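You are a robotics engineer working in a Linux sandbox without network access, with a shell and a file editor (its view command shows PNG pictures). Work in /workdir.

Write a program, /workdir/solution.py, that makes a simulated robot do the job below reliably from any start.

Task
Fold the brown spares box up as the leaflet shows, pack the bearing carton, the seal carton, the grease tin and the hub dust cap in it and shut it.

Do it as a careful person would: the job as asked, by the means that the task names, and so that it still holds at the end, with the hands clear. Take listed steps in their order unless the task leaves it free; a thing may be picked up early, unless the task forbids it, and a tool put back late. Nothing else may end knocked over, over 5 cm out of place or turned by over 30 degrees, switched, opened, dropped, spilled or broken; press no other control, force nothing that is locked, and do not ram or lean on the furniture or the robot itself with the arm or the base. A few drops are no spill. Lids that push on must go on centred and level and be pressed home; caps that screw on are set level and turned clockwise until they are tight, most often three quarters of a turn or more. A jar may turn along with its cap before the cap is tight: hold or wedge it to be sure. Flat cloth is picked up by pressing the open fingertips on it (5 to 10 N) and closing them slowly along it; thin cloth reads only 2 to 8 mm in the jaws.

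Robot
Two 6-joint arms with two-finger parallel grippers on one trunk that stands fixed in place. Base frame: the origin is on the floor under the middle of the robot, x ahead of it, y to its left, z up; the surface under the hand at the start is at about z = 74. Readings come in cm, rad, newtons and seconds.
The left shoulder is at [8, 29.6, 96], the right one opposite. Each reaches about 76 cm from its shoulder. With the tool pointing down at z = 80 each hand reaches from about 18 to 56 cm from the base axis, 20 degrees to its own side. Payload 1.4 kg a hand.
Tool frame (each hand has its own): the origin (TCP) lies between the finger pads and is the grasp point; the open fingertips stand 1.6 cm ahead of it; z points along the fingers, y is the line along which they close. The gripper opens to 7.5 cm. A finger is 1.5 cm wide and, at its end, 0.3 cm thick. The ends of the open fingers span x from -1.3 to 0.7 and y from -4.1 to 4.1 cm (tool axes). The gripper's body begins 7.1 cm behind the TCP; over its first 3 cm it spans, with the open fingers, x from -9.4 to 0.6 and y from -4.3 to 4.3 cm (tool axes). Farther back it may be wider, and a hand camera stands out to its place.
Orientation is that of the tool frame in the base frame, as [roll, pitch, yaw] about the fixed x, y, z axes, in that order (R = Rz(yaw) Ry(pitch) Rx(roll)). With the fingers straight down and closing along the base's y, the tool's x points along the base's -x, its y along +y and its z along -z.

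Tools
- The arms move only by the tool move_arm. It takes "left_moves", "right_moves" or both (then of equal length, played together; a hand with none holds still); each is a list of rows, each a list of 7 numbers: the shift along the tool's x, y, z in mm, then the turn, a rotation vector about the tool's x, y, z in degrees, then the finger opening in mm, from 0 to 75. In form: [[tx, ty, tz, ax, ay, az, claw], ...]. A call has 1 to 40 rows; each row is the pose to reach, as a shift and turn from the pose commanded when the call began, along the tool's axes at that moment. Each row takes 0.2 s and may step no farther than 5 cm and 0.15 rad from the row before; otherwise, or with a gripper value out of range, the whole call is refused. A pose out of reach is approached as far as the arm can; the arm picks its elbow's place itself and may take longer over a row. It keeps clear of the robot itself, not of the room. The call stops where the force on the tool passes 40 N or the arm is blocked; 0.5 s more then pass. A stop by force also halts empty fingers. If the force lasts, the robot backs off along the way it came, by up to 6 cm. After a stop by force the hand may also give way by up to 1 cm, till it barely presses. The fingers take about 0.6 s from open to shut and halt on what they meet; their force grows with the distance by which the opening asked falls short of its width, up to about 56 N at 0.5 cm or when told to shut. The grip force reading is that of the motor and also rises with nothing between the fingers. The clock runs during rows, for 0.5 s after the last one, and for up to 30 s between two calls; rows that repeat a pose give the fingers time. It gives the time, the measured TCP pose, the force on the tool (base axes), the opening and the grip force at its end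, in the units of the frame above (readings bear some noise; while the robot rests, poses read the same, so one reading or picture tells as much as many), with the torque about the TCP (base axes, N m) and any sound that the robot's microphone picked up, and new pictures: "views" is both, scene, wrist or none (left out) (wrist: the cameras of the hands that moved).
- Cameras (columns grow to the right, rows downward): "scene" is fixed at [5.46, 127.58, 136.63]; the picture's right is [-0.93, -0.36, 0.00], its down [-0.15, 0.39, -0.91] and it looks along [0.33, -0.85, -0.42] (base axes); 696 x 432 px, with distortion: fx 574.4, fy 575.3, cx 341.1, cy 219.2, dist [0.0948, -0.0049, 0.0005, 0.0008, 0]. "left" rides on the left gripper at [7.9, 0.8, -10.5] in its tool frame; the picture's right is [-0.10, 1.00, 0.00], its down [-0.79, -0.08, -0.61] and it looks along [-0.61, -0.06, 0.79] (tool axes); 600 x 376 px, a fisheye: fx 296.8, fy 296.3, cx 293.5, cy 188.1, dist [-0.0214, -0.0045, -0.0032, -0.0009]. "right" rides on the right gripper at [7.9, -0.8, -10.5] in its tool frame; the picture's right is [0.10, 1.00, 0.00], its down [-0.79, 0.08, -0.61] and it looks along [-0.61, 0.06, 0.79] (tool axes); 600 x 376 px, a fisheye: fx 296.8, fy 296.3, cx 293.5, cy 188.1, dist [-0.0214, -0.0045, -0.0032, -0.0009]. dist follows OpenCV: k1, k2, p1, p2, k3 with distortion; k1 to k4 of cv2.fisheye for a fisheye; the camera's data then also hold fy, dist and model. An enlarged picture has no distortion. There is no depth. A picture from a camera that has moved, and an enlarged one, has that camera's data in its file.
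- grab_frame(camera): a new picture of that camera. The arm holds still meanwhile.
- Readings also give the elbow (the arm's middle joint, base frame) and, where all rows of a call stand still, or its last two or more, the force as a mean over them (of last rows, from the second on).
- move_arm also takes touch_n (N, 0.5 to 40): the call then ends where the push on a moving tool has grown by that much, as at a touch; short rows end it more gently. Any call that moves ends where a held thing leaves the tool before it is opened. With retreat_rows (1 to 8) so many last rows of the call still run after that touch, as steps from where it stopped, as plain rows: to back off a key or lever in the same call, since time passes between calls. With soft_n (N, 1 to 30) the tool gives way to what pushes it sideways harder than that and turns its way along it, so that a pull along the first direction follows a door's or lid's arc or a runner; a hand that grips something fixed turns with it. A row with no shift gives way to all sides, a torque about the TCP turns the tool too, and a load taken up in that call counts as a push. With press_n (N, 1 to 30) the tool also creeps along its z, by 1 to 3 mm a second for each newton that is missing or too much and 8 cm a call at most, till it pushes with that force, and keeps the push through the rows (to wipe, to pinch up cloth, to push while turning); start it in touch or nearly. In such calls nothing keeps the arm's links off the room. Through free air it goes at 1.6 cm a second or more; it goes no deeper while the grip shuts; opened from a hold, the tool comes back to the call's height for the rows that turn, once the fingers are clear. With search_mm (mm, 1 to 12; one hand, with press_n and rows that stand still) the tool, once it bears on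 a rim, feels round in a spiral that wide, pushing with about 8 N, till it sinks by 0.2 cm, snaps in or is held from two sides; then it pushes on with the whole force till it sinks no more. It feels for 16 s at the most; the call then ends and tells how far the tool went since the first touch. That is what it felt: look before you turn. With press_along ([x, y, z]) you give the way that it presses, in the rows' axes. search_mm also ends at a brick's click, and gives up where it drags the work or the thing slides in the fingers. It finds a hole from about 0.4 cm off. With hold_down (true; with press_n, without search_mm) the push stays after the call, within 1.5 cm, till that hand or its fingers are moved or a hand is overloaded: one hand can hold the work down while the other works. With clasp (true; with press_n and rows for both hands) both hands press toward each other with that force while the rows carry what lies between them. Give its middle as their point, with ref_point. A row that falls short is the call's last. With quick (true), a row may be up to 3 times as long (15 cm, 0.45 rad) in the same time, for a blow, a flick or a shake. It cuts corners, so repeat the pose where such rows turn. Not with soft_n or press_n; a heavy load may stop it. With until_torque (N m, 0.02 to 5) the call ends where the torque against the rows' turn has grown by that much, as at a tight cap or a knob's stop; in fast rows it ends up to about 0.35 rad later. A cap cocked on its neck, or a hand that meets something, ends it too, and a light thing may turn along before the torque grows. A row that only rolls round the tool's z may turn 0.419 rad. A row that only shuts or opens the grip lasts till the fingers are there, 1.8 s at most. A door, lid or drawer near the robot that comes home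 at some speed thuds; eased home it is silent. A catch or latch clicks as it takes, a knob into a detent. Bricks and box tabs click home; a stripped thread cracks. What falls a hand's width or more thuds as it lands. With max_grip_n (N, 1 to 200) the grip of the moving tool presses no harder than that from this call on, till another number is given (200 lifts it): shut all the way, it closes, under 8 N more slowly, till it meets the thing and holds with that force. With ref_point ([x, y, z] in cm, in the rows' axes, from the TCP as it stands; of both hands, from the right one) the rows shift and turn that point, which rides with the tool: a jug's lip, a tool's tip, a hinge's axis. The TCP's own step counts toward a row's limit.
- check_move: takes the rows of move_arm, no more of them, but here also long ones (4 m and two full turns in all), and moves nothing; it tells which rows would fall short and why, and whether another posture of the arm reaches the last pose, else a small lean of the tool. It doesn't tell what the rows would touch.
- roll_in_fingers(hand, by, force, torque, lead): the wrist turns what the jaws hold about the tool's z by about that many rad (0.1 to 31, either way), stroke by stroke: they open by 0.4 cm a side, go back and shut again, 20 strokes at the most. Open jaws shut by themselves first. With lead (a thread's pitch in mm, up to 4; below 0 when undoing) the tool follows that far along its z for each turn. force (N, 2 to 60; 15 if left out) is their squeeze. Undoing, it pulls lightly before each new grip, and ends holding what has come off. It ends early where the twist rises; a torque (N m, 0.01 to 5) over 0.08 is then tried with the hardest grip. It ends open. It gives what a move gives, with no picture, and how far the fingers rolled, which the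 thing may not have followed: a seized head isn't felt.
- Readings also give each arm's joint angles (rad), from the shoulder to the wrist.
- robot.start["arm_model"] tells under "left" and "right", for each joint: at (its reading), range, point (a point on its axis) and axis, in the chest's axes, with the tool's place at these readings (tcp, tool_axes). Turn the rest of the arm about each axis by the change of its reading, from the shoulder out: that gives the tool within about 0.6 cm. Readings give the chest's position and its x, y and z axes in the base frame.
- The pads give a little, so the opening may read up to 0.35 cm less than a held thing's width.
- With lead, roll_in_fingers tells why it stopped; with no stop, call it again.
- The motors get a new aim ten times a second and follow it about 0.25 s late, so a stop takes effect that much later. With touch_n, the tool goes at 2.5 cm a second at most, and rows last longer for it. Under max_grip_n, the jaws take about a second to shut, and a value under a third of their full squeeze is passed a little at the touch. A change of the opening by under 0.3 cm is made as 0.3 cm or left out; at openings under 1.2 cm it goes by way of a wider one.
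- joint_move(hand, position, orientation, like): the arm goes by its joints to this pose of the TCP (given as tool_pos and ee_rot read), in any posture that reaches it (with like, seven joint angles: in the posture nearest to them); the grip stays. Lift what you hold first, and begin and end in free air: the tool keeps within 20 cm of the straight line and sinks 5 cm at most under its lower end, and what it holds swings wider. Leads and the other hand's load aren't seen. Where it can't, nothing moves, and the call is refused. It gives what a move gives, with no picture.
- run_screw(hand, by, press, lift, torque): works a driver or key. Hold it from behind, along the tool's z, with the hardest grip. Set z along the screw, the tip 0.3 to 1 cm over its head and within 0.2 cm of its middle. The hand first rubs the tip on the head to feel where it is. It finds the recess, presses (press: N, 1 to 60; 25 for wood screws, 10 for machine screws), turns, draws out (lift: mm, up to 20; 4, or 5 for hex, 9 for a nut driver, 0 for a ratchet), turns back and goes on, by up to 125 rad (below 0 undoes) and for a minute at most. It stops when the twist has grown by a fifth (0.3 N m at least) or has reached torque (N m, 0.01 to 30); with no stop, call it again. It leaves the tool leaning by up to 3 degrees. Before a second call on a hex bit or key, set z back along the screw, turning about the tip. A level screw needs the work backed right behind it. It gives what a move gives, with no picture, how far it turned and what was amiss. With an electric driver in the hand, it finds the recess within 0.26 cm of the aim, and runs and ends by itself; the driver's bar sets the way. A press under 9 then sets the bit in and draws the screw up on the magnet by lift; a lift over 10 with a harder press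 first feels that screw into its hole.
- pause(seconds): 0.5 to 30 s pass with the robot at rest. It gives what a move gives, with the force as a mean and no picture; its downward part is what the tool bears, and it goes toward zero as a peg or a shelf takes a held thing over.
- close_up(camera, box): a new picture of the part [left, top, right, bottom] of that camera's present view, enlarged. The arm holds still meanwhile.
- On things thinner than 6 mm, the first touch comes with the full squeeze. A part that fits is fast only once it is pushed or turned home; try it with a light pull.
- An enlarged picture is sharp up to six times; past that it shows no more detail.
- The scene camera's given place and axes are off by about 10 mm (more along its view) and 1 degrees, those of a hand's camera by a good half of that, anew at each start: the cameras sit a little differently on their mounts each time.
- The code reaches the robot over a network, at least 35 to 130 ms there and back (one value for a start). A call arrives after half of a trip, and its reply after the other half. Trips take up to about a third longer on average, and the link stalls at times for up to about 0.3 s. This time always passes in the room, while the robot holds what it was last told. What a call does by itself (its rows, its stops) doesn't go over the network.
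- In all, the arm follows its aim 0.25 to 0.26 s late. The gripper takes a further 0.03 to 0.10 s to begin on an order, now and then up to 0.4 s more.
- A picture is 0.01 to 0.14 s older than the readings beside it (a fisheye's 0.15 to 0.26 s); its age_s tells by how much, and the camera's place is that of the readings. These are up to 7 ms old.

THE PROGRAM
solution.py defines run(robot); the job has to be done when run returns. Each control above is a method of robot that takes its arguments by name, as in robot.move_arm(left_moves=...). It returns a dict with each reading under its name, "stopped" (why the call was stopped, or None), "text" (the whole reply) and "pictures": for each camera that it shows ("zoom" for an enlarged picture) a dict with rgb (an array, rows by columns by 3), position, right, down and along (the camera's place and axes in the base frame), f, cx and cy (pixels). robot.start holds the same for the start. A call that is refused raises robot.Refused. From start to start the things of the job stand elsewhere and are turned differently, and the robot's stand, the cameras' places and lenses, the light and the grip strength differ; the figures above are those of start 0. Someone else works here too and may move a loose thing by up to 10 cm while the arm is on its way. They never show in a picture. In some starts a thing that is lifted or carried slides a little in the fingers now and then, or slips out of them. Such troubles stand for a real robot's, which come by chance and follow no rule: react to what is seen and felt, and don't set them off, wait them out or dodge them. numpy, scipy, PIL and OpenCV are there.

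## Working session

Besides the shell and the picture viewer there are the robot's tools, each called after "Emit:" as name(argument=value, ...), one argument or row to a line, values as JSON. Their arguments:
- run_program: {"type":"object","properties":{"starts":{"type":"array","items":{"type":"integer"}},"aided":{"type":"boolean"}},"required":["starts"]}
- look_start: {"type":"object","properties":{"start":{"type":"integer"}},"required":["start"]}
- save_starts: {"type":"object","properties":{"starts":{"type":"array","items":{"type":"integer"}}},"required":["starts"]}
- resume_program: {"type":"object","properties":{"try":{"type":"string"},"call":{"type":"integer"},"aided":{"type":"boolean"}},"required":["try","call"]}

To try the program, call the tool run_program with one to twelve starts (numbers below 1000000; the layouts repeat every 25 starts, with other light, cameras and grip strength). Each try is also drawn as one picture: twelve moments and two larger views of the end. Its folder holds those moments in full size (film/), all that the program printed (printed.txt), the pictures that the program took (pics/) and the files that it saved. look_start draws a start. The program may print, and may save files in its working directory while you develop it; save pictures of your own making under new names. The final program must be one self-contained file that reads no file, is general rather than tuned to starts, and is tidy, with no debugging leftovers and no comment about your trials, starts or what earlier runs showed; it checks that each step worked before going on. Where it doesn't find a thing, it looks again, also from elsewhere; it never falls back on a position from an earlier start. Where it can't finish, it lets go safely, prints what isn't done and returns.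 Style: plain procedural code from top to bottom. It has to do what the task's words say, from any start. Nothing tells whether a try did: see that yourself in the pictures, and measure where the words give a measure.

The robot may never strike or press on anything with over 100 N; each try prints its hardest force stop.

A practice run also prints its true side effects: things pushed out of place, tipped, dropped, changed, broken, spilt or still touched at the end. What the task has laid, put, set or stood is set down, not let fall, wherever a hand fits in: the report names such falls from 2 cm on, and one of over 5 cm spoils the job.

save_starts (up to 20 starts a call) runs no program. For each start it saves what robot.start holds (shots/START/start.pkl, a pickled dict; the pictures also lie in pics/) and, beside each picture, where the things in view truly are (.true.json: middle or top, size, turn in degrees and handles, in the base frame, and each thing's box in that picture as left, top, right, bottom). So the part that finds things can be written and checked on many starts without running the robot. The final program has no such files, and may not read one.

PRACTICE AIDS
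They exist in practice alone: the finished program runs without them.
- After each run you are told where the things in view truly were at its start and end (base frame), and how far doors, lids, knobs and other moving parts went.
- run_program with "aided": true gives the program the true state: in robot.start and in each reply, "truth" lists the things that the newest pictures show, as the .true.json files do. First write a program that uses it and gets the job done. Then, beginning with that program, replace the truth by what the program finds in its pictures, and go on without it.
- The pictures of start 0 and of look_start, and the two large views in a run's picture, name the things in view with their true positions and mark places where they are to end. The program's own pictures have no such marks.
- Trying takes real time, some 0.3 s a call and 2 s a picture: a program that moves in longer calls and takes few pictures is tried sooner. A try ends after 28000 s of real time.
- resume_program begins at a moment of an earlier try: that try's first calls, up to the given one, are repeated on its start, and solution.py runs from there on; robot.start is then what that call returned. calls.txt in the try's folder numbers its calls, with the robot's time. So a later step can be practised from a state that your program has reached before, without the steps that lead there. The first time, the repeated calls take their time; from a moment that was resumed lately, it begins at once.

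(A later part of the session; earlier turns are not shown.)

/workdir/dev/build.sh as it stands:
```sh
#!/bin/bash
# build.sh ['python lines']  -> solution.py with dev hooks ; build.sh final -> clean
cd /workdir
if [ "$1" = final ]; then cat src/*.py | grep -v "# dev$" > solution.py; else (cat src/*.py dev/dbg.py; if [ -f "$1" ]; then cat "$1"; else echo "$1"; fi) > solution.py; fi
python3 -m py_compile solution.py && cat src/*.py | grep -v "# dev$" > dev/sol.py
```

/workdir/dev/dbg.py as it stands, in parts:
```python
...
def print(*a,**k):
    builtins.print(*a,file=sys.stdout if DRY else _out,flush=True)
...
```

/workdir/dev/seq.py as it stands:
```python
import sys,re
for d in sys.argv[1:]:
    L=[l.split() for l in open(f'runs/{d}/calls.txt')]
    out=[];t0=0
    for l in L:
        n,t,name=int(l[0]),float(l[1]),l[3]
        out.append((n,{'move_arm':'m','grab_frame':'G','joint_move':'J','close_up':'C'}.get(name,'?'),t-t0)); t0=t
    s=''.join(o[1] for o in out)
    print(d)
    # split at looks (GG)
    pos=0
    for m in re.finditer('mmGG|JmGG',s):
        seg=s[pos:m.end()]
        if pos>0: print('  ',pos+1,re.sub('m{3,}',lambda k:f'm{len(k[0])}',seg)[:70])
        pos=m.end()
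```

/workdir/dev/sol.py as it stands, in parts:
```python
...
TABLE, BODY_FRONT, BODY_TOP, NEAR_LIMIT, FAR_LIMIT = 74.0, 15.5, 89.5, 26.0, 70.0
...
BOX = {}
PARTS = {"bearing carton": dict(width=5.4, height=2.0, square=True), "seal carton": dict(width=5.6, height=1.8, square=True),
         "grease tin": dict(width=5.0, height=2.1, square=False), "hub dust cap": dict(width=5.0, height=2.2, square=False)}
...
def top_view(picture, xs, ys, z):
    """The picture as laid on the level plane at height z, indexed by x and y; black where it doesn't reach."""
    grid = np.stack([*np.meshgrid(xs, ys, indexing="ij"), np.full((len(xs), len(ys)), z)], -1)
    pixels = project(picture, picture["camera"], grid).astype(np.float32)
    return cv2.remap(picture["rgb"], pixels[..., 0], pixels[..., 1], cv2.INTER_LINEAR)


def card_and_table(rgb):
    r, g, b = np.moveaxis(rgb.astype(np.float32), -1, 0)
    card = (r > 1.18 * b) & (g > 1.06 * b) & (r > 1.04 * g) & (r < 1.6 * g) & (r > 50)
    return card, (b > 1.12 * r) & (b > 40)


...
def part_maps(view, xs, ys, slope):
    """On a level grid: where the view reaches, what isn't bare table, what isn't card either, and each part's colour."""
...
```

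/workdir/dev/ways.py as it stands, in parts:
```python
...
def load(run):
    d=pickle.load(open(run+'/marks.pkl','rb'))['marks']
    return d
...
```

View /tmp/montage.png

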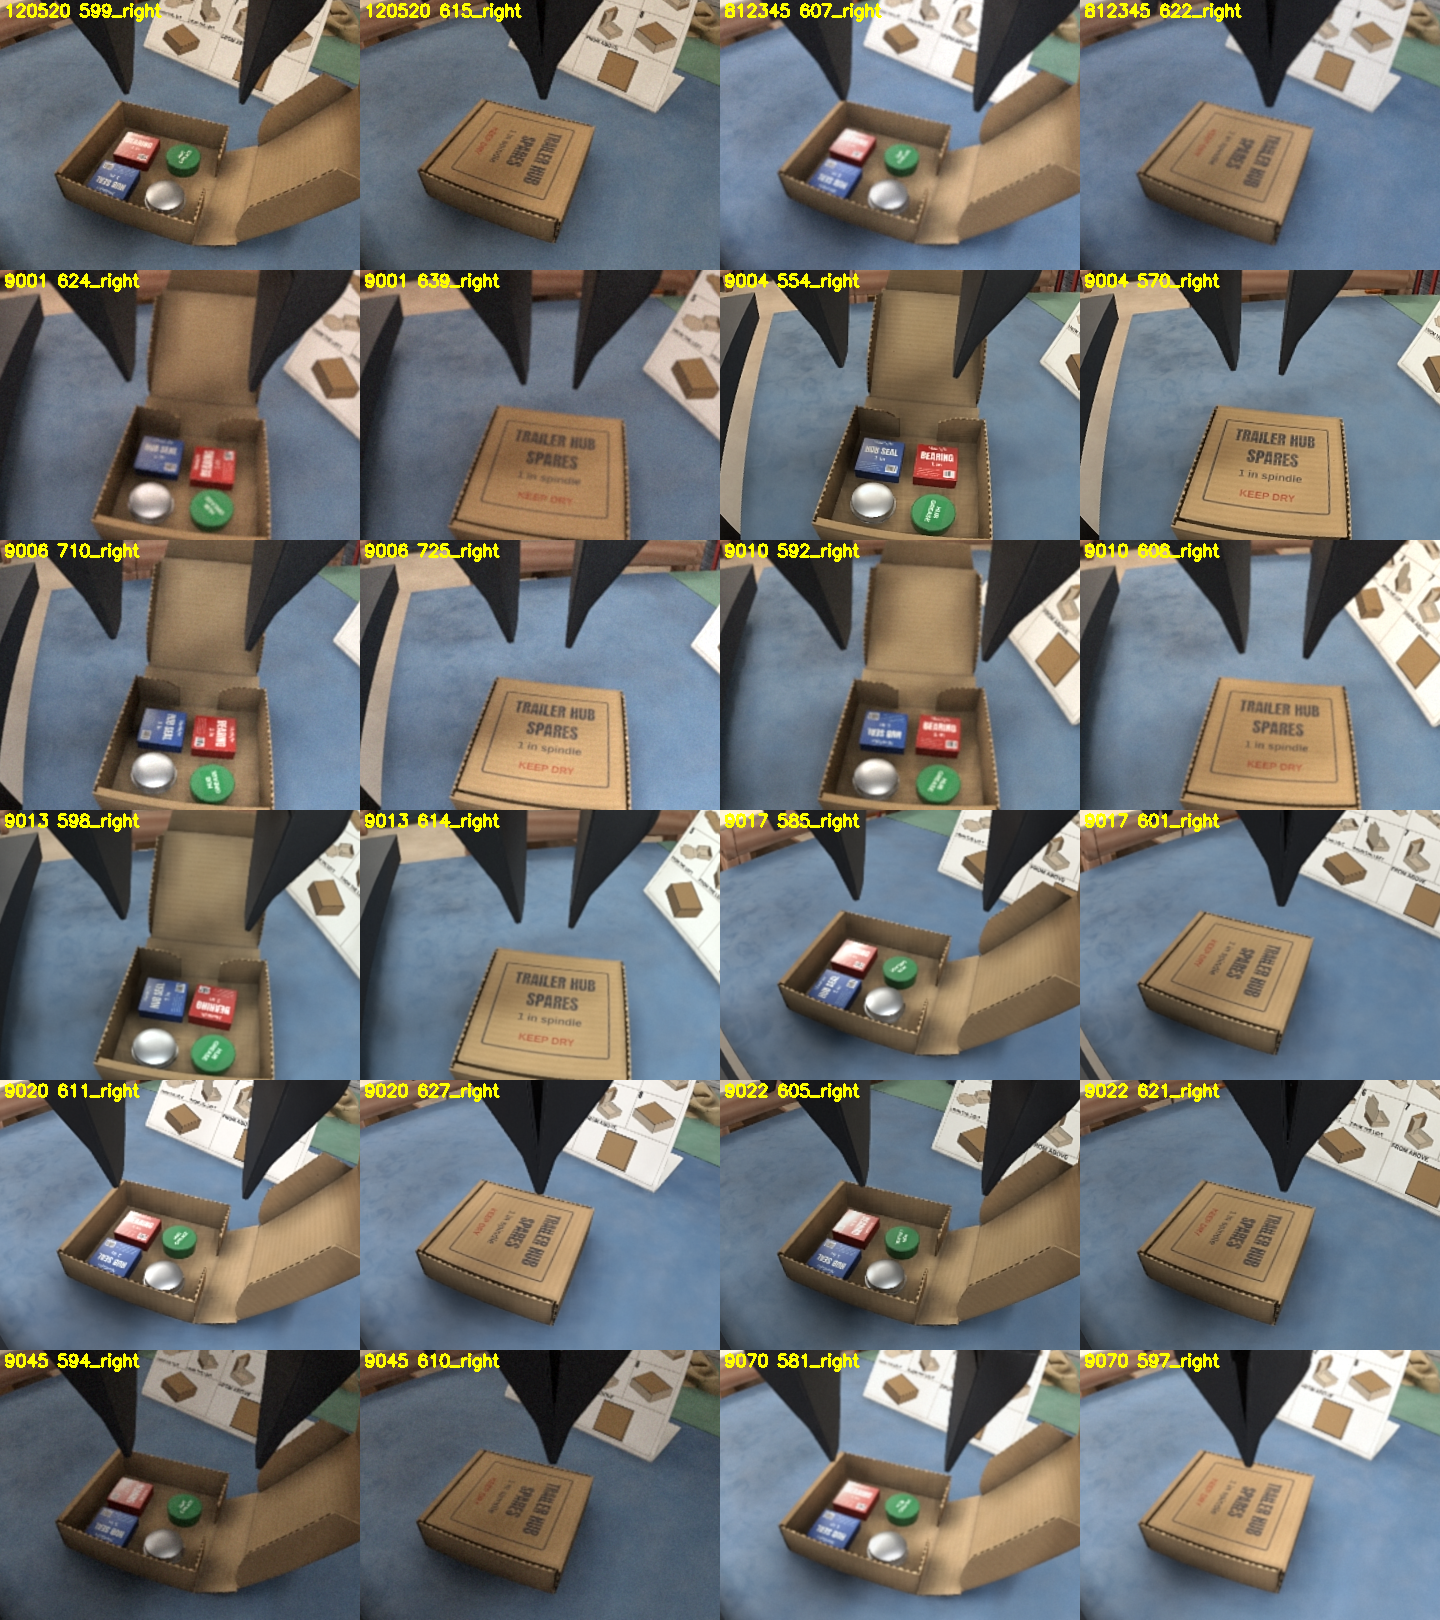

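```bash
cd /workdir && cp solution.py dev/good_final_087.py && rm -rf dev/src_087 && cp -r src dev/src_087 && python3 dev/seq.py 087_start9010 087_start812345 087_start9006 > /tmp/seq.txt; pr -3 -t -w 180 /tmp/seq.txt | head -40; awk '{print $1,$4}' runs/087_start9006/calls.txt | sed -n 1,230p | awk '{printf "%s", ($2=="move_arm"?"m":$2=="grab_frame"?"G":$2=="close_up"?"C":"J"); if($1%50==0) print " "$1}'; echo; ls runs/087_start9006/pics/*.png | sed 's/.*\///' | sed -n 30,90p | tr '\n' ' '
```

```text
087_start9010						       134 m8GG							   188 mmGmGmGmGmmGmGmGmGmmGmGmmGm10GG
   130 m8GG						       144 m8GG							   226 m8GG
   140 m8GG						       154 mmGm12GG						   236 m8GG
   150 mmGm13GG						       171 mmGm9GG						   246 mmGm10GG
   168 mmGm9GG						       185 mmGm5GG						   261 mmGm10JmJmGG
   182 mmGm10JmJmGG					       195 mmGm12GG						   280 mmGm9GG
   201 mmGm9GG						       212 mmGm9GG						   294 mmGm9JmJmGG
   215 mmGm5GG						       226 mmGm5GG						   312 mmGm12GG
   225 mmGm13GG						       236 mmGm12JmJmGG						   329 mmGm9GG
   243 mmGm20GG						       257 mmGm20GG						   343 mmGm5GG
   268 mmGm10GG						       282 mmGm10GG						   353 mmGm13JmJmGG
   283 mmGm14GG						       297 mmGm14GG						   375 mmGm20GG
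   302 mmGm18JmJmGG					       316 mmGm18JmJmGG						   400 mmGm10GG
   329 mmGm5GG						       343 mmGm6JmmGG						   415 mmGm14GG
   339 mmGm12GG						       357 mmGm5GG						   434 mmGm20GG
   356 mmGm9GG						       367 mmGm10JmJmGG						   459 mmGm5GG
   370 mmGm12GG						       386 mmGm9GG						   469 mmGm12GG
   387 mmGm9GG						       400 mmGm12GG						   486 mmGm9GG
   401 mmGm5GG						       417 mmGm9GG						   500 mmGm13GG
   411 mmGm10JmJmGG					       431 mmGm5GG						   518 mmGm9GG
   430 mmGm20GG						       441 mmGm12GG						   532 mmGm5GG
   455 mmGG						       458 mmGm20GG						   542 mmGm12GG
   459 mmGm5GG						       483 mmGmmGm4Gm4GmGmmGm4Gm4GmmGmmGm4Gm4GmGmmGm4Gm4GmmGG	   559 mmGm20GG
   469 mmGmmGm4Gm4GmGmmGm4Gm4GmmGmmGm5Gm4GmGmmGm4Gm4GmmGG      549 mmGm10GG						   584 mmGmmGm4Gm4GmGmmGm4Gm4GmmGmmGm4Gm4GmGmmGm4Gm4GmmGG
   536 mmGm10GG						    087_start9006						   650 mmGm10GG
087_start812345						       106 mmGmGmGmGmmGmGmGmGmmGmGmmGmmGmmGmmGmmGm10GmGmmGm9GmG
mmmGmGmGmGmGmGmGmGmmCGmmmGmGmGmGmGmGmGmGmmCGmmmGmG 50
mGmGmmGmGmGmGmmGmGmGmmGmmGmmGmmGmmGmmGmmGmmGmmGmmm 100
mmmGGmmGmGmGmGmmGmGmGmGmmGmGmmGmmGmmGmmGmmGmmmmmmm 150
mmmGmGmmGmmmmmmmmmGmGmmGmmmJmmmmmJmGGmmGmGmGmGmmGm 200
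GmGmGmmGmGmmGmmmmmmmmmmGGmmmmm
079_right.png 081_right.png 085_right.png 087_right.png 089_right.png 093_right.png 096_right.png 100_right.png 103_right.png 107_right.png 110_right.png 114_right.png 117_right.png 121_right.png 129_left.png 130_right.png 134_left.png 136_left.png 138_left.png 140_left.png 144_right.png 146_right.png 148_right.png 151_right.png 154_right.png 156_right.png 159_right.png 163_right.png 166_right.png 170_right.png 173_right.png 185_left.png 188_left.png 191_left.png 202_left.png 204_left.png 208_left.png 221_left.png 222_right.png 225_left.png 228_left.png 230_left.png 232_left.png 235_right.png 237_right.png 239_right.png 242_right.png 245_left.png 247_left.png 250_left.png 262_left.png 263_right.png 273_left.png 274_right.png 284_left.png 285_right.png 289_left.png 300_left.png 301_right.png 305_left.png 321_left.png 
```

```bash
cd /workdir && ls runs/087_start9010/pics/*.png | sed 's/.*\///' | awk -F_ '$1>470 && $1<520' | tr '\n' ' '; python3 - <<'E'
import cv2,numpy as np,glob
def tile(run,names,cols=4,s=0.7):
    T=[]
    for n in names:
        im=cv2.imread(f'runs/{run}/pics/{n}.png'); im=cv2.resize(im,None,fx=s,fy=s,interpolation=cv2.INTER_AREA)
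        cv2.putText(im,n,(4,16),0,0.55,(0,255,255),2); T.append(im)
    T+=[0*T[0]]*(-len(T)%cols)
    return np.vstack([np.hstack(T[i:i+cols]) for i in range(0,len(T),cols)])
cv2.imwrite('/tmp/a.png',tile('087_start9006',['087_right','089_right','093_right','096_right','100_right','103_right','154_right','156_right','159_right'],3,0.85))
E
```

```text
481_left.png 482_right.png 485_left.png 507_left.png 508_right.png 511_left.png 512_right.png 516_right.png 
```

View /tmp/a.png

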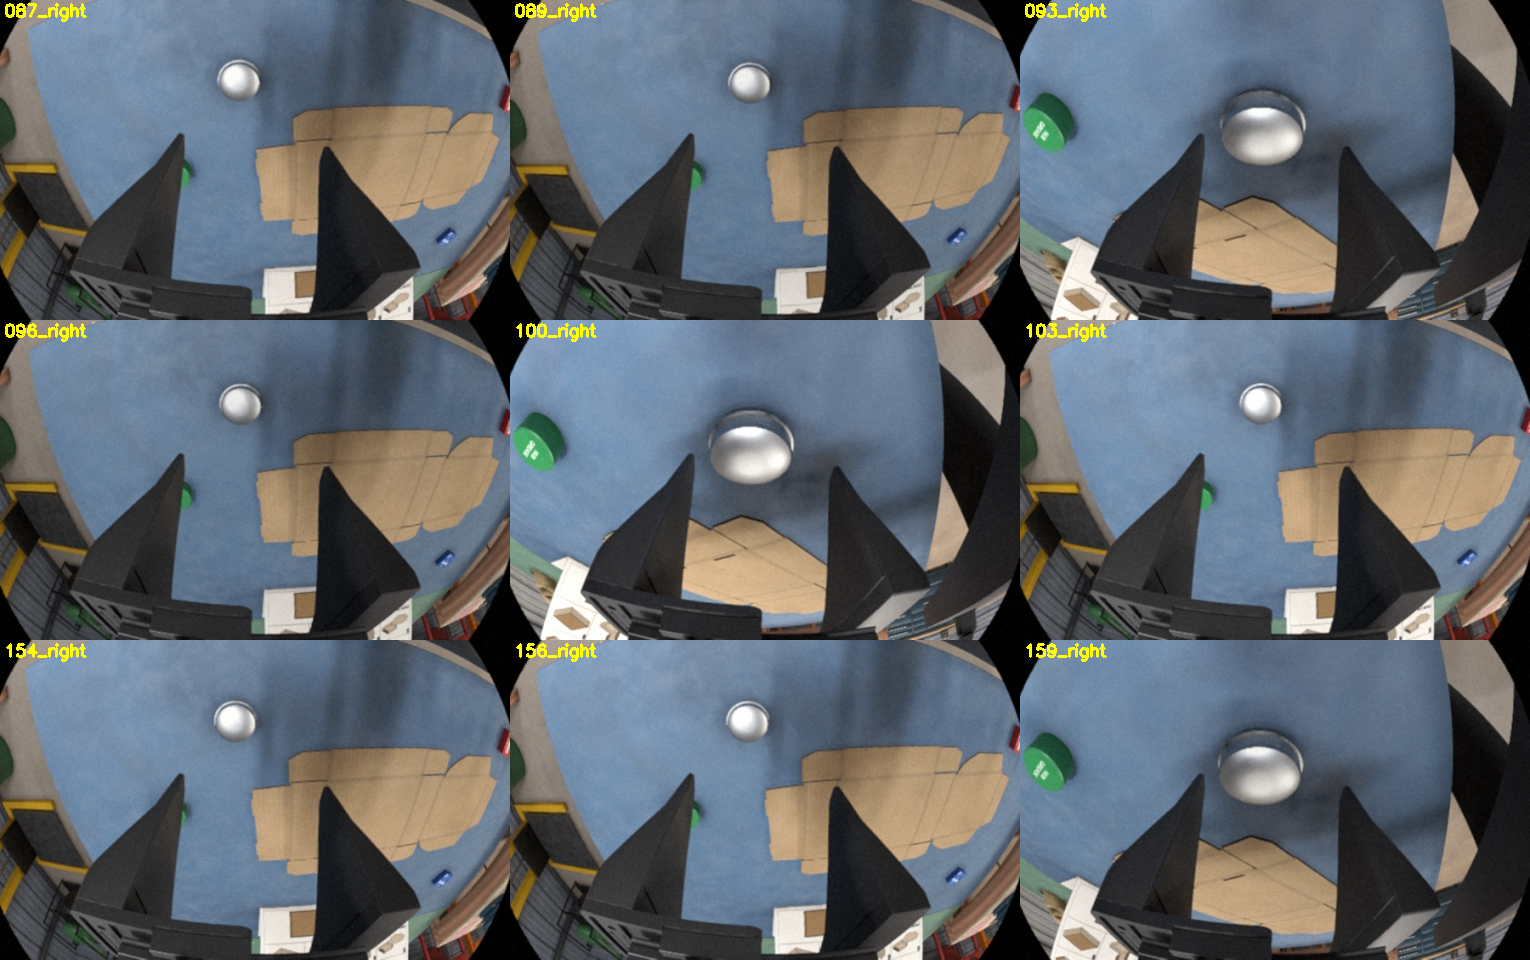

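```bash
cd /workdir && python3 - <<'E'
import glob,re,collections,numpy as np
T=collections.defaultdict(list)
for f in glob.glob('runs/0[678]*/out.txt'):
    if int(f[5:8])<68: continue
    for l in open(f):
        m=re.match(r'\[(\d+)\] (hub dust cap|grease tin|seal carton|bearing carton) (\S+),(\S+) (?:err (\S+),(\S+),\S+)? score (\S+) q (\S+)',l)
        if m: T[m[2],float(m[7])>0,int(m[1])>400].append((float(m[8]),np.hypot(float(m[5] or 0),float(m[6] or 0)),f[5:22],m[1]))
for k in sorted(T):
    q=np.array([x[0] for x in T[k]]); e=np.array([x[1] for x in T[k]])
    print(k,len(q),'q',np.percentile(q,[0,5,25,50,100]).round(2),'err',np.percentile(e,[50,95,100]).round(1),[(x[0],x[2],x[3]) for x in sorted(T[k])[:2]])
E
sed -n '/^PARTS/,/^$/p' src/b_see.py; sed -n '/^def part_corners/,/^$/p' src/b_see.py; cat dev/sight_test.py
```

```text
('bearing carton', False, False) 58 q [0.   0.   0.99 1.   1.  ] err [0.4 7.4 7.5] [(0.0, '079_start2/out.tx', '211'), (0.0, '079_start2/out.tx', '391')]
('bearing carton', False, True) 43 q [0.42 0.64 0.8  0.99 1.  ] err [0.4 0.7 1.1] [(0.42, '068_start3015/out', '492'), (0.57, '068_start3002/out', '542')]
('bearing carton', True, False) 101 q [0.99 0.99 1.   1.   1.  ] err [0.3 0.6 0.7] [(0.99, '068_start3002/out', '66'), (0.99, '080_start2/out.tx', '66')]
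('bearing carton', True, True) 22 q [0.99 1.   1.   1.   1.  ] err [0.3 0.8 0.8] [(0.99, '072_start5045/out', '487'), (1.0, '068_start3002/out', '493')]
('grease tin', False, False) 41 q [0.96 0.97 0.98 0.99 1.  ] err [0.2 0.4 1.2] [(0.96, '080_start20/out.t', '121'), (0.97, '068_start3002/out', '83')]
('grease tin', False, True) 42 q [0.72 0.81 0.84 0.96 1.  ] err [0.4 0.8 0.9] [(0.72, '068_start3013/out', '491'), (0.73, '072_start5054/out', '482')]
('grease tin', True, False) 82 q [0.99 0.99 1.   1.   1.  ] err [0.2 0.4 0.7] [(0.99, '080_start2/out.tx', '347'), (0.99, '079_start2/out.tx', '127')]
('grease tin', True, True) 21 q [0.99 1.   1.   1.   1.  ] err [0.3 0.5 0.5] [(0.99, '072_start5034/out', '526'), (1.0, '072_start5054/out', '469')]
('hub dust cap', False, False) 46 q [0.   0.46 0.74 0.78 0.85] err [ 0.3  2.2 14.2] [(0.0, '068_start3011/out', '97'), (0.22, '073_start4006/out', '73')]
('hub dust cap', False, True) 43 q [-0.57  0.62  0.72  0.79  0.86] err [0.4 0.8 2.4] [(-0.57, '068_start3002/out', '588'), (0.44, '068_start3013/out', '506')]
('hub dust cap', True, False) 90 q [0.78 0.82 0.93 0.95 1.  ] err [ 0.3 21.7 40.2] [(0.78, '073_start4000/out', '101'), (0.79, '073_start4000/out', '99')]
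('hub dust cap', True, True) 30 q [-0.42 -0.41 -0.36  0.92  0.97] err [0.6 1.5 1.7] [(-0.42, '068_start3002/out', '733'), (-0.41, '068_start3002/out', '782')]
('seal carton', False, False) 44 q [0.52 0.92 0.93 0.95 0.99] err [0.2 0.5 0.5] [(0.52, '079_start1/out.tx', '117'), (0.8, '068_start3016/out', '106')]
('seal carton', False, True) 43 q [0.64 0.68 0.77 0.92 0.97] err [0.4 1.2 1.3] [(0.64, '068_start3016/out', '524'), (0.65, '072_start5045/out', '551')]
('seal carton', True, False) 85 q [0.96 0.97 0.98 0.99 1.  ] err [0.2 0.6 0.7] [(0.96, '068_start3013/out', '93'), (0.96, '080_start20/out.t', '184')]
('seal carton', True, True) 22 q [0.93 0.96 0.98 0.99 0.99] err [0.3 0.6 0.6] [(0.93, '073_start3019/out', '482'), (0.96, '073_start2012/out', '541')]
PARTS = {"bearing carton": dict(width=5.4, height=2.0, square=True), "seal carton": dict(width=5.6, height=1.8, square=True),
         "grease tin": dict(width=5.0, height=2.1, square=False), "hub dust cap": dict(width=5.0, height=2.2, square=False)}

def part_corners(name, place):
    part = PARTS[name]
    turns = np.radians(np.arange(45, 360, 90) if part["square"] else np.arange(0, 360, 15))
    rim = part["width"] / (2 ** 0.5 if part["square"] else 2) * np.c_[np.cos(turns), np.sin(turns), 0 * turns]
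    return carry(on_table(*place), np.vstack([rim, rim + part["height"] * Z]))

import sys,pickle,glob,os; sys.path.insert(0,'/workdir/dev')
os.environ['OMP_NUM_THREADS']='1'
import sol; from sol import *
from multiprocessing import Pool
cv2.setNumThreads(1)
src=open('/workdir/src/c_find.py').read(); i=src.index('def sight_part'); exec(src[i:src.index('def find_part')],sol.__dict__)
def one(run):
    f=f'/tmp/sights/{run}.pkl'
    if not os.path.exists(f):
        d=pickle.load(open(f'/workdir/runs/{run}/log.pkl','rb')); pickle.dump([s for s in d['seen'] if s['kind']=='part' and s['true'] is not None],open(f,'wb'))
    out=[]
    for s in pickle.load(open(f,'rb')):
        BOX.update(s['before']); PARTS.update(pickle.loads(pickle.dumps(s['parts']))); name=s['name']; v=s['views'][0]
        if v['free'].ndim==3: v['free']=v['free'][...,0]
        v['free'][312:,280:520]=0
        search=v['camera'][2,3]>TABLE+27; rec={}
        sol.plain_view=lambda hand:v; sol.judge_part=lambda n,vw,p,sc,q:rec.update(p=p,sc=sc,q=q)
        off=np.linalg.norm((PARTS[name]['place']-s['true'])[:2]); ok=sol.sight_part(name,search)
        out.append((run,s['n'],name,search,is_inside(s['true']),ok,rec['sc'],rec['q'],np.linalg.norm((rec['p']-s['true'])[:2]),off))
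    return out
if __name__=='__main__':
    os.makedirs('/tmp/sights',exist_ok=True)
    R=sum(Pool(2).map(one,[os.path.basename(os.path.dirname(r)) for r in sorted(glob.glob('/workdir/runs/0%s_start*/log.pkl'%sys.argv[1]))]),[])
    for name in PARTS:
        for search in (0,1):
            for inside in (0,1):
                r=[x for x in R if x[2]==name and x[3]==search and x[4]==inside and x[9]<(14 if search else 2)]
                if r: a=np.array([x[5:9] for x in r],float); print(name,'search'*search or 'close ','in '*inside or 'out',len(r),'ok',int(a[:,0].sum()),'score min %.2f q min %.2f med %.2f err max %.1f med %.1f'%(a[:,1].min(),a[:,2].min(),np.median(a[:,2]),a[:,3].max(),np.median(a[:,3])),[(x[0][-8:],x[1]) for x in r if not x[5]][:4])
    print('moved:',[(x[0][-8:],x[1],x[2][:4],x[5],round(x[7],2),round(x[8],1)) for x in R if x[9]>=(14 if x[3] else 2)])
```

```bash
cd /workdir && sed -n '/^def card_and_table/,/^$/p' src/b_see.py; sed -n '/^def snap/,/^$/p' src/b_see.py; grep -n "hub dust cap" runs/073_start4006/out.txt | head; cat > /tmp/v.py <<'E'
import sys,pickle; sys.path.insert(0,'/workdir/dev')
import sol; from sol import *
rows=[]
for run,n in [a.split(':') for a in sys.argv[1:]]:
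    d=pickle.load(open(f'/workdir/runs/{run}/log.pkl','rb'))
    s=[s for s in d['seen'] if s['kind']=='part' and s['n']==int(n)][0]
    BOX.update(s['before']); PARTS.update(s['parts']); v=s['views'][0]
    if v['free'].ndim==3: v['free']=v['free'][...,0]
    start=PARTS[s['name']]['place']; xs,ys=(np.arange(-16,16,0.15)+start[i] for i in (0,1))
    m=part_maps(v,xs,ys,6)
    rgb=top_view(v,xs,ys,TABLE+1.5)[...,::-1]; card,table=card_and_table(cv2.GaussianBlur(rgb[...,::-1].astype(np.float32),(0,0),0.7))
    g=lambda a:cv2.cvtColor((255*np.clip(a,0,1)).astype(np.uint8),cv2.COLOR_GRAY2BGR)
    rows.append(np.hstack([rgb,g(m['free']),g(m['busy']),g(card*1.0),g(m['thing'])]))
cv2.imwrite('/tmp/a.png',cv2.resize(np.vstack(rows),None,fx=1.4,fy=1.4))
E
python3 /tmp/v.py 073_start4006:73 068_start3013:506
```

```text
def card_and_table(rgb):
    r, g, b = np.moveaxis(rgb.astype(np.float32), -1, 0)
    card = (r > 1.18 * b) & (g > 1.06 * b) & (r > 1.04 * g) & (r < 1.6 * g) & (r > 50)
    return card, (b > 1.12 * r) & (b > 40)

def snap(hand):
    """A new picture from a hand's camera, rid of its colour cast, with the camera's best known pose."""
    picture = call("grab_frame", camera=hand)["pictures"][hand]
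    return dict(picture, rgb=np.clip(picture["rgb"] * ARM[hand]["gains"], 0, 255).astype(np.uint8), camera=camera_now(hand))

6:  survey hub dust cap [ 30.8 -32. ] 1.14 next 0.20
10:[66] park hub dust cap
11:[68] hub dust cap 30.4,-32.5 err -0.1,-0.1,0 score 1.21 q 0.93
12:[70] hub dust cap 30.4,-32.5 err -0.1,-0.1,0 score 1.20 q 0.95
13:  grip hub dust cap 3.0 60 12
14:[73] hub dust cap 31.4,-27.8 err 4.6,9.2,0 score 0.00 q 0.22
15:[76] hub dust cap 26.6,-36.9 err -0.1,0.1,0 score 1.16 q 0.98
16:  grip hub dust cap 3.0 -60 12
17:[79] hub dust cap 26.8,-36.8 err 0.0,0.2,0 score 0.00 q 0.83
18:  park hub dust cap 3.8 [ 33 -46]
```

View /tmp/a.png

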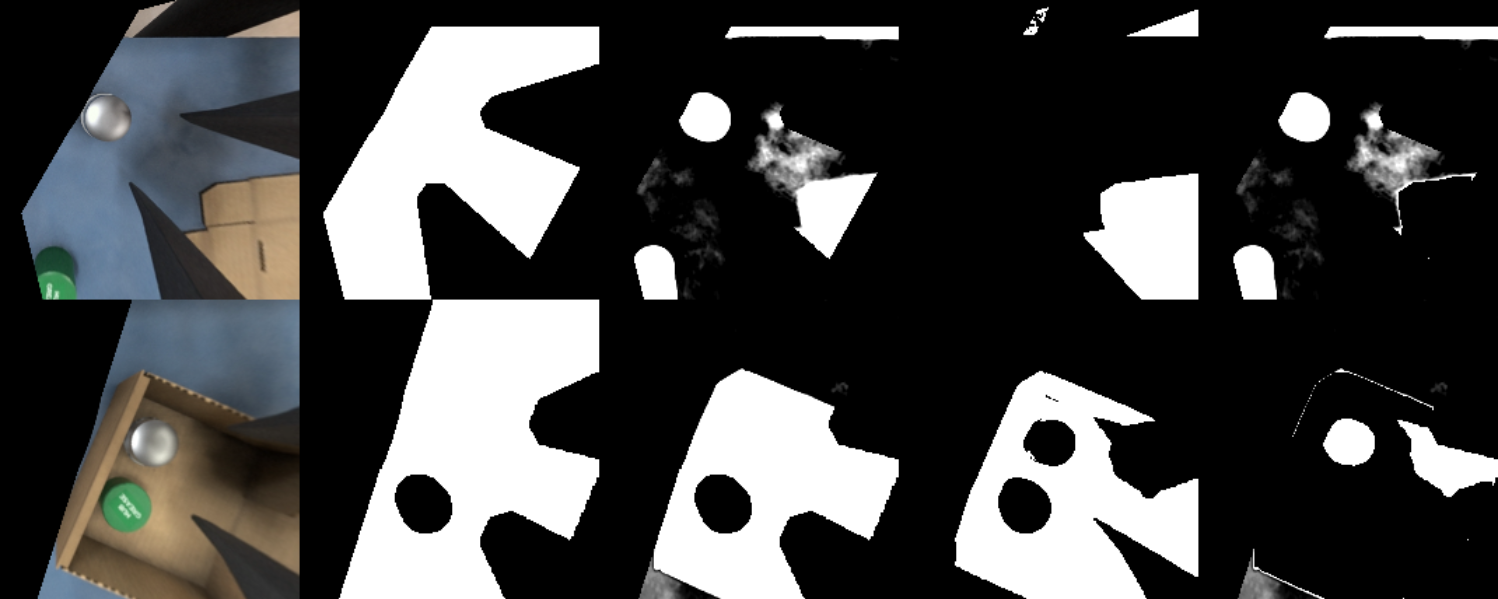

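```bash
cd /workdir && dev/build.sh 'STOP=["the near side wall"]' && ls runs/087_start9010/pics/*.png | sed 's/.*\///' | awk -F_ '$1>500 && $1<535' | tr '\n' ' '; python3 - <<'E'
import cv2,numpy as np,glob,os
def tile(run,names,cols=4,s=0.7):
    T=[]
    for n in names:
        im=cv2.imread(f'runs/{run}/pics/{n}.png'); im=cv2.rotate(cv2.resize(im,None,fx=s,fy=s,interpolation=cv2.INTER_AREA),cv2.ROTATE_180)
        cv2.putText(im,n,(4,16),0,0.55,(0,255,255),2); T.append(im)
    T+=[0*T[0]]*(-len(T)%cols)
    return np.vstack([np.hstack(T[i:i+cols]) for i in range(0,len(T),cols)])
N=[os.path.basename(f)[:-4] for f in sorted(glob.glob('runs/087_start9010/pics/*.png')) if 500<int(os.path.basename(f)[:3])<526]
cv2.imwrite('/tmp/a.png',tile('087_start9010',[n for n in N if n!='516_right'][:6],2,0.9))
E
```

```text
507_left.png 508_right.png 511_left.png 512_right.png 516_right.png 522_left.png 523_right.png 526_right.png 529_right.png 534_right.png 
```

View /tmp/a.png

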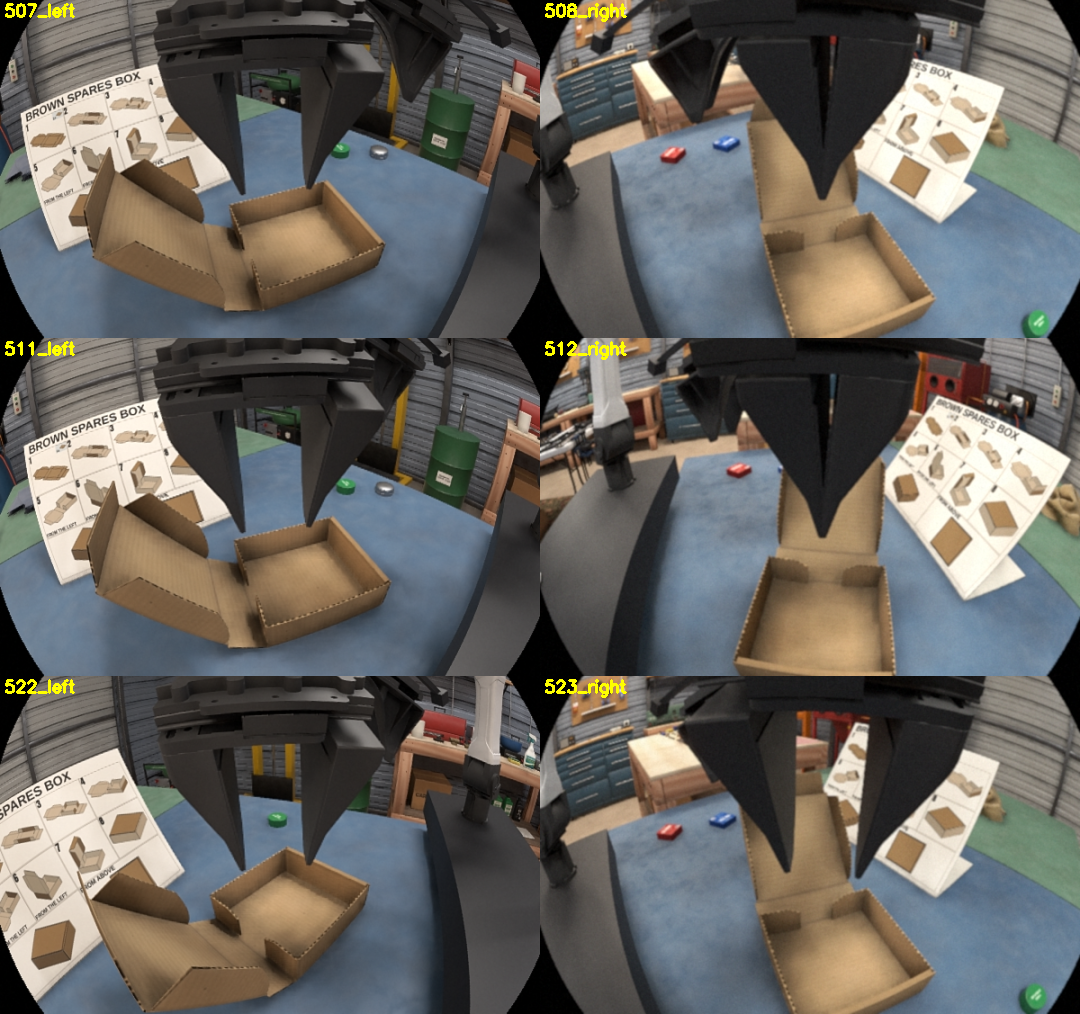

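Emit:
run_program(
  starts=[9006],
  aided=true,
)

```text
start 9006: the program ran to its end; ended at 299 s after 140 calls; force stops 0; side effects: none; picture: runs/088_start9006/film.png
truly, at the start (base frame, cm): brown spares box middle [47.0, -9.5, 74.1], turned 6.0 degrees; bearing carton middle [27.1, 23.2, 75.0], turned 175.0 degrees; brown spares box inside top [47.0, -9.3, 74.3], turned 6.0 degrees; seal carton middle [71.0, 26.6, 74.9], turned -118.0 degrees; grease tin middle [44.8, -43.1, 75.1], turned -4.0 degrees; hub dust cap middle [30.3, -32.7, 75.1], turned -163.0 degrees; brown spares box left front ear middle [37.0, -22.3, 74.1], turned to -0.0 degrees (shut 90.0, open 0.0); brown spares box left lid wing middle [34.5, 12.8, 74.1], turned to 0.0 degrees (shut 90.0, open 0.0); brown spares box left back ear middle [34.6, 1.1, 74.1], turned to 0.0 degrees (shut 90.0, open 0.0); brown spares box front wall middle [48.2, -21.3, 74.1], turned to -0.0 degrees (shut 90.0, open 0.0); brown spares box wall top middle [48.5, -24.2, 74.1], turned to -0.0 degrees (shut 90.0, open 0.0); brown spares box left side middle [35.8, -10.6, 74.1], turned to 0.0 degrees (shut 90.0, open 0.0); brown spares box inner wall middle [48.8, -27.2, 74.1], turned to -0.0 degrees (shut 90.0, open 0.0); brown spares box lid middle [44.7, 13.5, 74.1], turned to 0.0 degrees (shut 90.0, open 0.0); brown spares box back wall middle [45.9, 2.3, 74.1], turned to -0.0 degrees (shut 90.0, open 0.0); brown spares box lid flap middle [43.7, 24.3, 74.1], turned to 0.0 degrees (shut 90.0, open 0.0)
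truly, at the end (base frame, cm): brown spares box middle [47.0, -9.5, 74.1], turned 6.0 degrees; bearing carton middle [32.3, 42.4, 75.0], turned 115.0 degrees; brown spares box inside top [47.0, -9.3, 74.3], turned 6.0 degrees; seal carton middle [49.4, 41.8, 74.9], turned -75.0 degrees; grease tin middle [44.8, -43.1, 75.1], turned -4.0 degrees; hub dust cap middle [31.7, -45.8, 75.1], turned 110.0 degrees; brown spares box left back ear middle [34.6, 1.1, 74.1], turned to 0.0 degrees (shut 90.0, open 0.0); brown spares box left side middle [35.8, -10.6, 74.1], turned to 0.0 degrees (shut 90.0, open 0.0); brown spares box left front ear middle [37.0, -22.3, 74.1], turned to -0.0 degrees (shut 90.0, open 0.0); brown spares box left lid wing middle [34.5, 12.8, 74.1], turned to 0.0 degrees (shut 90.0, open 0.0); brown spares box front wall middle [48.2, -21.3, 74.1], turned to -0.0 degrees (shut 90.0, open 0.0); brown spares box back wall middle [45.9, 2.3, 74.1], turned to -0.0 degrees (shut 90.0, open 0.0); brown spares box wall top middle [48.5, -24.2, 74.1], turned to -0.0 degrees (shut 90.0, open 0.0); brown spares box lid middle [44.7, 13.5, 74.1], turned to 0.0 degrees (shut 90.0, open 0.0); brown spares box inner wall middle [48.8, -27.2, 74.1], turned to -0.0 degrees (shut 90.0, open 0.0); brown spares box lid flap middle [43.7, 24.3, 74.1], turned to 0.0 degrees (shut 90.0, open 0.0)
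truly, parts that move: brown spares box left front ear turns from 90 (shut) to 0 (open) degrees: -0 at the start, -0 to -0 on the way, -0 at the end; brown spares box left lid wing turns from 90 (shut) to 0 (open) degrees: 0 at the start, 0 to 0 on the way, 0 at the end; brown spares box left back ear turns from 90 (shut) to 0 (open) degrees: 0 at the start, 0 to 0 on the way, 0 at the end; brown spares box front wall turns from 90 (shut) to 0 (open) degrees: -0 at the start, -0 to -0 on the way, -0 at the end; brown spares box wall top turns from 90 (shut) to 0 (open) degrees: -0 at the start, -0 to -0 on the way, -0 at the end; brown spares box left side turns from 90 (shut) to 0 (open) degrees: 0 at the start, 0 to 0 on the way, 0 at the end; brown spares box inner wall turns from 90 (shut) to 0 (open) degrees: -0 at the start, -0 to -0 on the way, -0 at the end; brown spares box lid turns from 90 (shut) to 0 (open) degrees: 0 at the start, 0 to 0 on the way, 0 at the end
```

```bash
cd /workdir && grep "hub dust" runs/088_start9006/out.txt | cut -c1-120; grep -h "the back wall: " runs/0[67]*/out.txt | grep -o "B=.*" | awk '{print $1,$2,$3}' | grep -v "B=[-0-9]*([-0-3])" | sort | pr -4 -t -w 160
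```

```text
  survey hub dust cap [ 30.8 -32.4] 1.13 next 0.20
[66] park hub dust cap
[68] hub dust cap 30.3,-32.5 err -0.3,-0.0,0 score 1.20 q 0.96
[70] hub dust cap 30.3,-32.4 err -0.3,0.0,0 score 1.19 q 0.95
  grip hub dust cap 3.0 60 12
[73] hub dust cap 31.5,-28.7 err 0.9,3.8,0 score 0.00 q 0.86
[76] hub dust cap 30.3,-32.5 err -0.3,-0.0,0 score 1.19 q 0.94
  grip hub dust cap 3.0 60 12
[79] hub dust cap 31.5,-28.7 err 0.9,3.7,0 score 0.00 q 0.86
[82] hub dust cap 30.3,-32.4 err -0.4,0.0,0 score 1.20 q 0.95
  grip hub dust cap 3.0 60 12
[85] hub dust cap 31.5,-28.8 err 0.8,3.6,0 score 0.00 q 0.85
[88] hub dust cap 30.3,-32.5 err -0.3,-0.1,0 score 1.20 q 0.95
  grip hub dust cap 3.0 60 12
[91] hub dust cap 30.5,-31.9 err -0.1,0.5,0 score 0.00 q 0.82
  park hub dust cap 3.7 [ 33 -46]
B=-0(-0) lid=-0(nan) flap=-0(nan)	B=-2(-0) lid=6(0) flap=12(28)		B=1(-0) lid=0(0) flap=-2(nan)		B=29(31) lid=25(22) flap=50(51)
B=-0(-0) lid=0(0) flap=0(0)		B=-3(-0) lid=3(0) flap=0(nan)		B=2(-0) lid=-0(0) flap=14(27)		B=29(32) lid=25(21) flap=50(52)
B=-0(-0) lid=0(0) flap=0(nan)		B=-4(-0) lid=10(0) flap=-2(24)		B=2(-0) lid=-2(0) flap=20(27)		B=29(87) lid=24(21) flap=74(52)
B=-0(-0) lid=0(0) flap=0(nan)		B=-4(-0) lid=4(0) flap=0(nan)		B=2(-0) lid=-2(0) flap=20(27)		B=30(30) lid=22(22) flap=48(51)
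B=-0(-0) lid=0(0) flap=0(nan)		B=-4(-0) lid=4(nan) flap=0(nan)		B=20(88) lid=36(22) flap=41(51)		B=30(30) lid=24(22) flap=34(51)
B=-0(-0) lid=0(0) flap=0(nan)		B=-4(-0) lid=8(0) flap=6(28)		B=24(23) lid=23(23) flap=52(53)		B=30(30) lid=24(22) flap=66(50)
B=-0(-0) lid=0(0) flap=0(nan)		B=-6(-0) lid=8(0) flap=0(0)		B=24(31) lid=33(22) flap=37(50)		B=30(30) lid=24(22) flap=73(51)
B=-0(-0) lid=0(0) flap=0(nan)		B=0(-0) lid=-0(0) flap=0(0)		B=25(29) lid=29(21) flap=46(52)		B=30(31) lid=22(21) flap=52(51)
B=-0(-0) lid=0(0) flap=0(nan)		B=0(-0) lid=-0(0) flap=0(nan)		B=25(30) lid=23(22) flap=48(51)		B=30(31) lid=24(22) flap=42(51)
B=-0(-0) lid=0(0) flap=0(nan)		B=0(-0) lid=-0(0) flap=24(27)		B=25(30) lid=29(22) flap=42(51)		B=30(84) lid=22(21) flap=48(53)
B=-0(-0) lid=0(0) flap=0(nan)		B=0(-0) lid=-0(0) flap=24(28)		B=26(30) lid=28(22) flap=41(51)		B=30(90) lid=24(22) flap=74(50)
B=-0(-0) lid=0(nan) flap=-2(nan)	B=0(-0) lid=-1(0) flap=-1(nan)		B=26(32) lid=30(22) flap=35(51)		B=31(-0) lid=22(22) flap=52(51)
B=-0(-0) lid=0(nan) flap=0(nan)		B=0(-0) lid=-1(0) flap=2(-0)		B=27(30) lid=24(22) flap=85(52)		B=31(31) lid=23(21) flap=49(51)
B=-0(-0) lid=0(nan) flap=0(nan)		B=0(-0) lid=-2(nan) flap=0(nan)		B=27(30) lid=27(22) flap=40(50)		B=31(31) lid=23(22) flap=50(51)
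B=-0(-0) lid=0(nan) flap=0(nan)		B=0(-0) lid=0(0) flap=-0(nan)		B=27(31) lid=27(22) flap=49(50)		B=31(31) lid=23(22) flap=73(51)
B=-1(-0) lid=0(0) flap=0(0)		B=0(-0) lid=0(0) flap=-1(0)		B=27(32) lid=28(22) flap=46(51)		B=31(90) lid=21(22) flap=52(52)
B=-1(-0) lid=0(nan) flap=0(nan)		B=0(-0) lid=0(0) flap=0(0)		B=27(87) lid=27(21) flap=80(52)		B=32(31) lid=22(22) flap=50(51)
B=-1(-0) lid=1(0) flap=0(nan)		B=0(-0) lid=0(0) flap=0(nan)		B=27(88) lid=26(22) flap=48(51)		B=32(89) lid=22(22) flap=49(51)
B=-1(-0) lid=1(0) flap=2(0)		B=0(-0) lid=0(0) flap=0(nan)		B=27(90) lid=26(22) flap=71(51)		B=33(30) lid=21(21) flap=70(51)
B=-1(-0) lid=1(0) flap=25(27)		B=0(-0) lid=0(0) flap=0(nan)		B=28(29) lid=26(22) flap=42(51)		B=33(30) lid=21(22) flap=75(51)
B=-1(-0) lid=1(0) flap=26(27)		B=0(-0) lid=0(0) flap=1(nan)		B=28(30) lid=24(22) flap=52(51)		B=33(31) lid=18(22) flap=64(51)
B=-1(-0) lid=1(0) flap=28(27)		B=0(-0) lid=0(0) flap=2(-0)		B=28(30) lid=24(22) flap=72(51)		B=33(31) lid=21(22) flap=52(51)
B=-1(-0) lid=1(nan) flap=0(nan)		B=0(-0) lid=0(0) flap=2(-0)		B=28(30) lid=25(22) flap=48(51)		B=33(31) lid=21(22) flap=68(51)
B=-2(-0) lid=2(0) flap=-0(0)		B=0(-0) lid=0(0) flap=22(26)		B=28(30) lid=26(22) flap=40(51)		B=34(29) lid=14(21) flap=55(53)
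B=-2(-0) lid=2(0) flap=0(nan)		B=0(-0) lid=0(0) flap=22(27)		B=28(30) lid=26(22) flap=44(51)		B=34(31) lid=20(21) flap=55(52)
B=-2(-0) lid=2(0) flap=0(nan)		B=0(-0) lid=0(0) flap=22(28)		B=28(30) lid=26(22) flap=46(51)		B=34(31) lid=20(22) flap=56(51)
B=-2(-0) lid=2(0) flap=0(nan)		B=0(-0) lid=0(0) flap=24(26)		B=28(30) lid=26(22) flap=48(51)		B=36(30) lid=14(22) flap=54(51)
B=-2(-0) lid=2(0) flap=0(nan)		B=0(-0) lid=0(0) flap=24(28)		B=28(31) lid=23(22) flap=52(51)		B=36(32) lid=16(22) flap=54(50)
B=-2(-0) lid=2(0) flap=0(nan)		B=0(-0) lid=0(0) flap=26(27)		B=28(31) lid=25(22) flap=80(51)		B=37(32) lid=17(22) flap=52(51)
B=-2(-0) lid=2(0) flap=0(nan)		B=0(-0) lid=0(nan) flap=0(nan)		B=28(31) lid=26(21) flap=48(50)		B=42(30) lid=6(21) flap=61(52)
B=-2(-0) lid=2(0) flap=0(nan)		B=0(-0) lid=0(nan) flap=0(nan)		B=28(31) lid=26(22) flap=48(51)		B=42(31) lid=6(19) flap=57(52)
B=-2(-0) lid=2(0) flap=2(nan)		B=0(-0) lid=0(nan) flap=0(nan)		B=28(31) lid=26(22) flap=50(51)		B=47(30) lid=4(22) flap=54(50)
B=-2(-0) lid=2(nan) flap=-1(nan)	B=1(-0) lid=-0(0) flap=0(1)		B=28(32) lid=26(21) flap=49(51)		B=48(30) lid=0(21) flap=56(53)
B=-2(-0) lid=2(nan) flap=0(nan)		B=1(-0) lid=-1(nan) flap=0(nan)		B=28(90) lid=26(22) flap=47(51)		B=50(30) lid=-2(21) flap=58(53)
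B=-2(-0) lid=2(nan) flap=0(nan)		B=1(-0) lid=-2(nan) flap=0(nan)		B=29(30) lid=25(22) flap=80(51)
```

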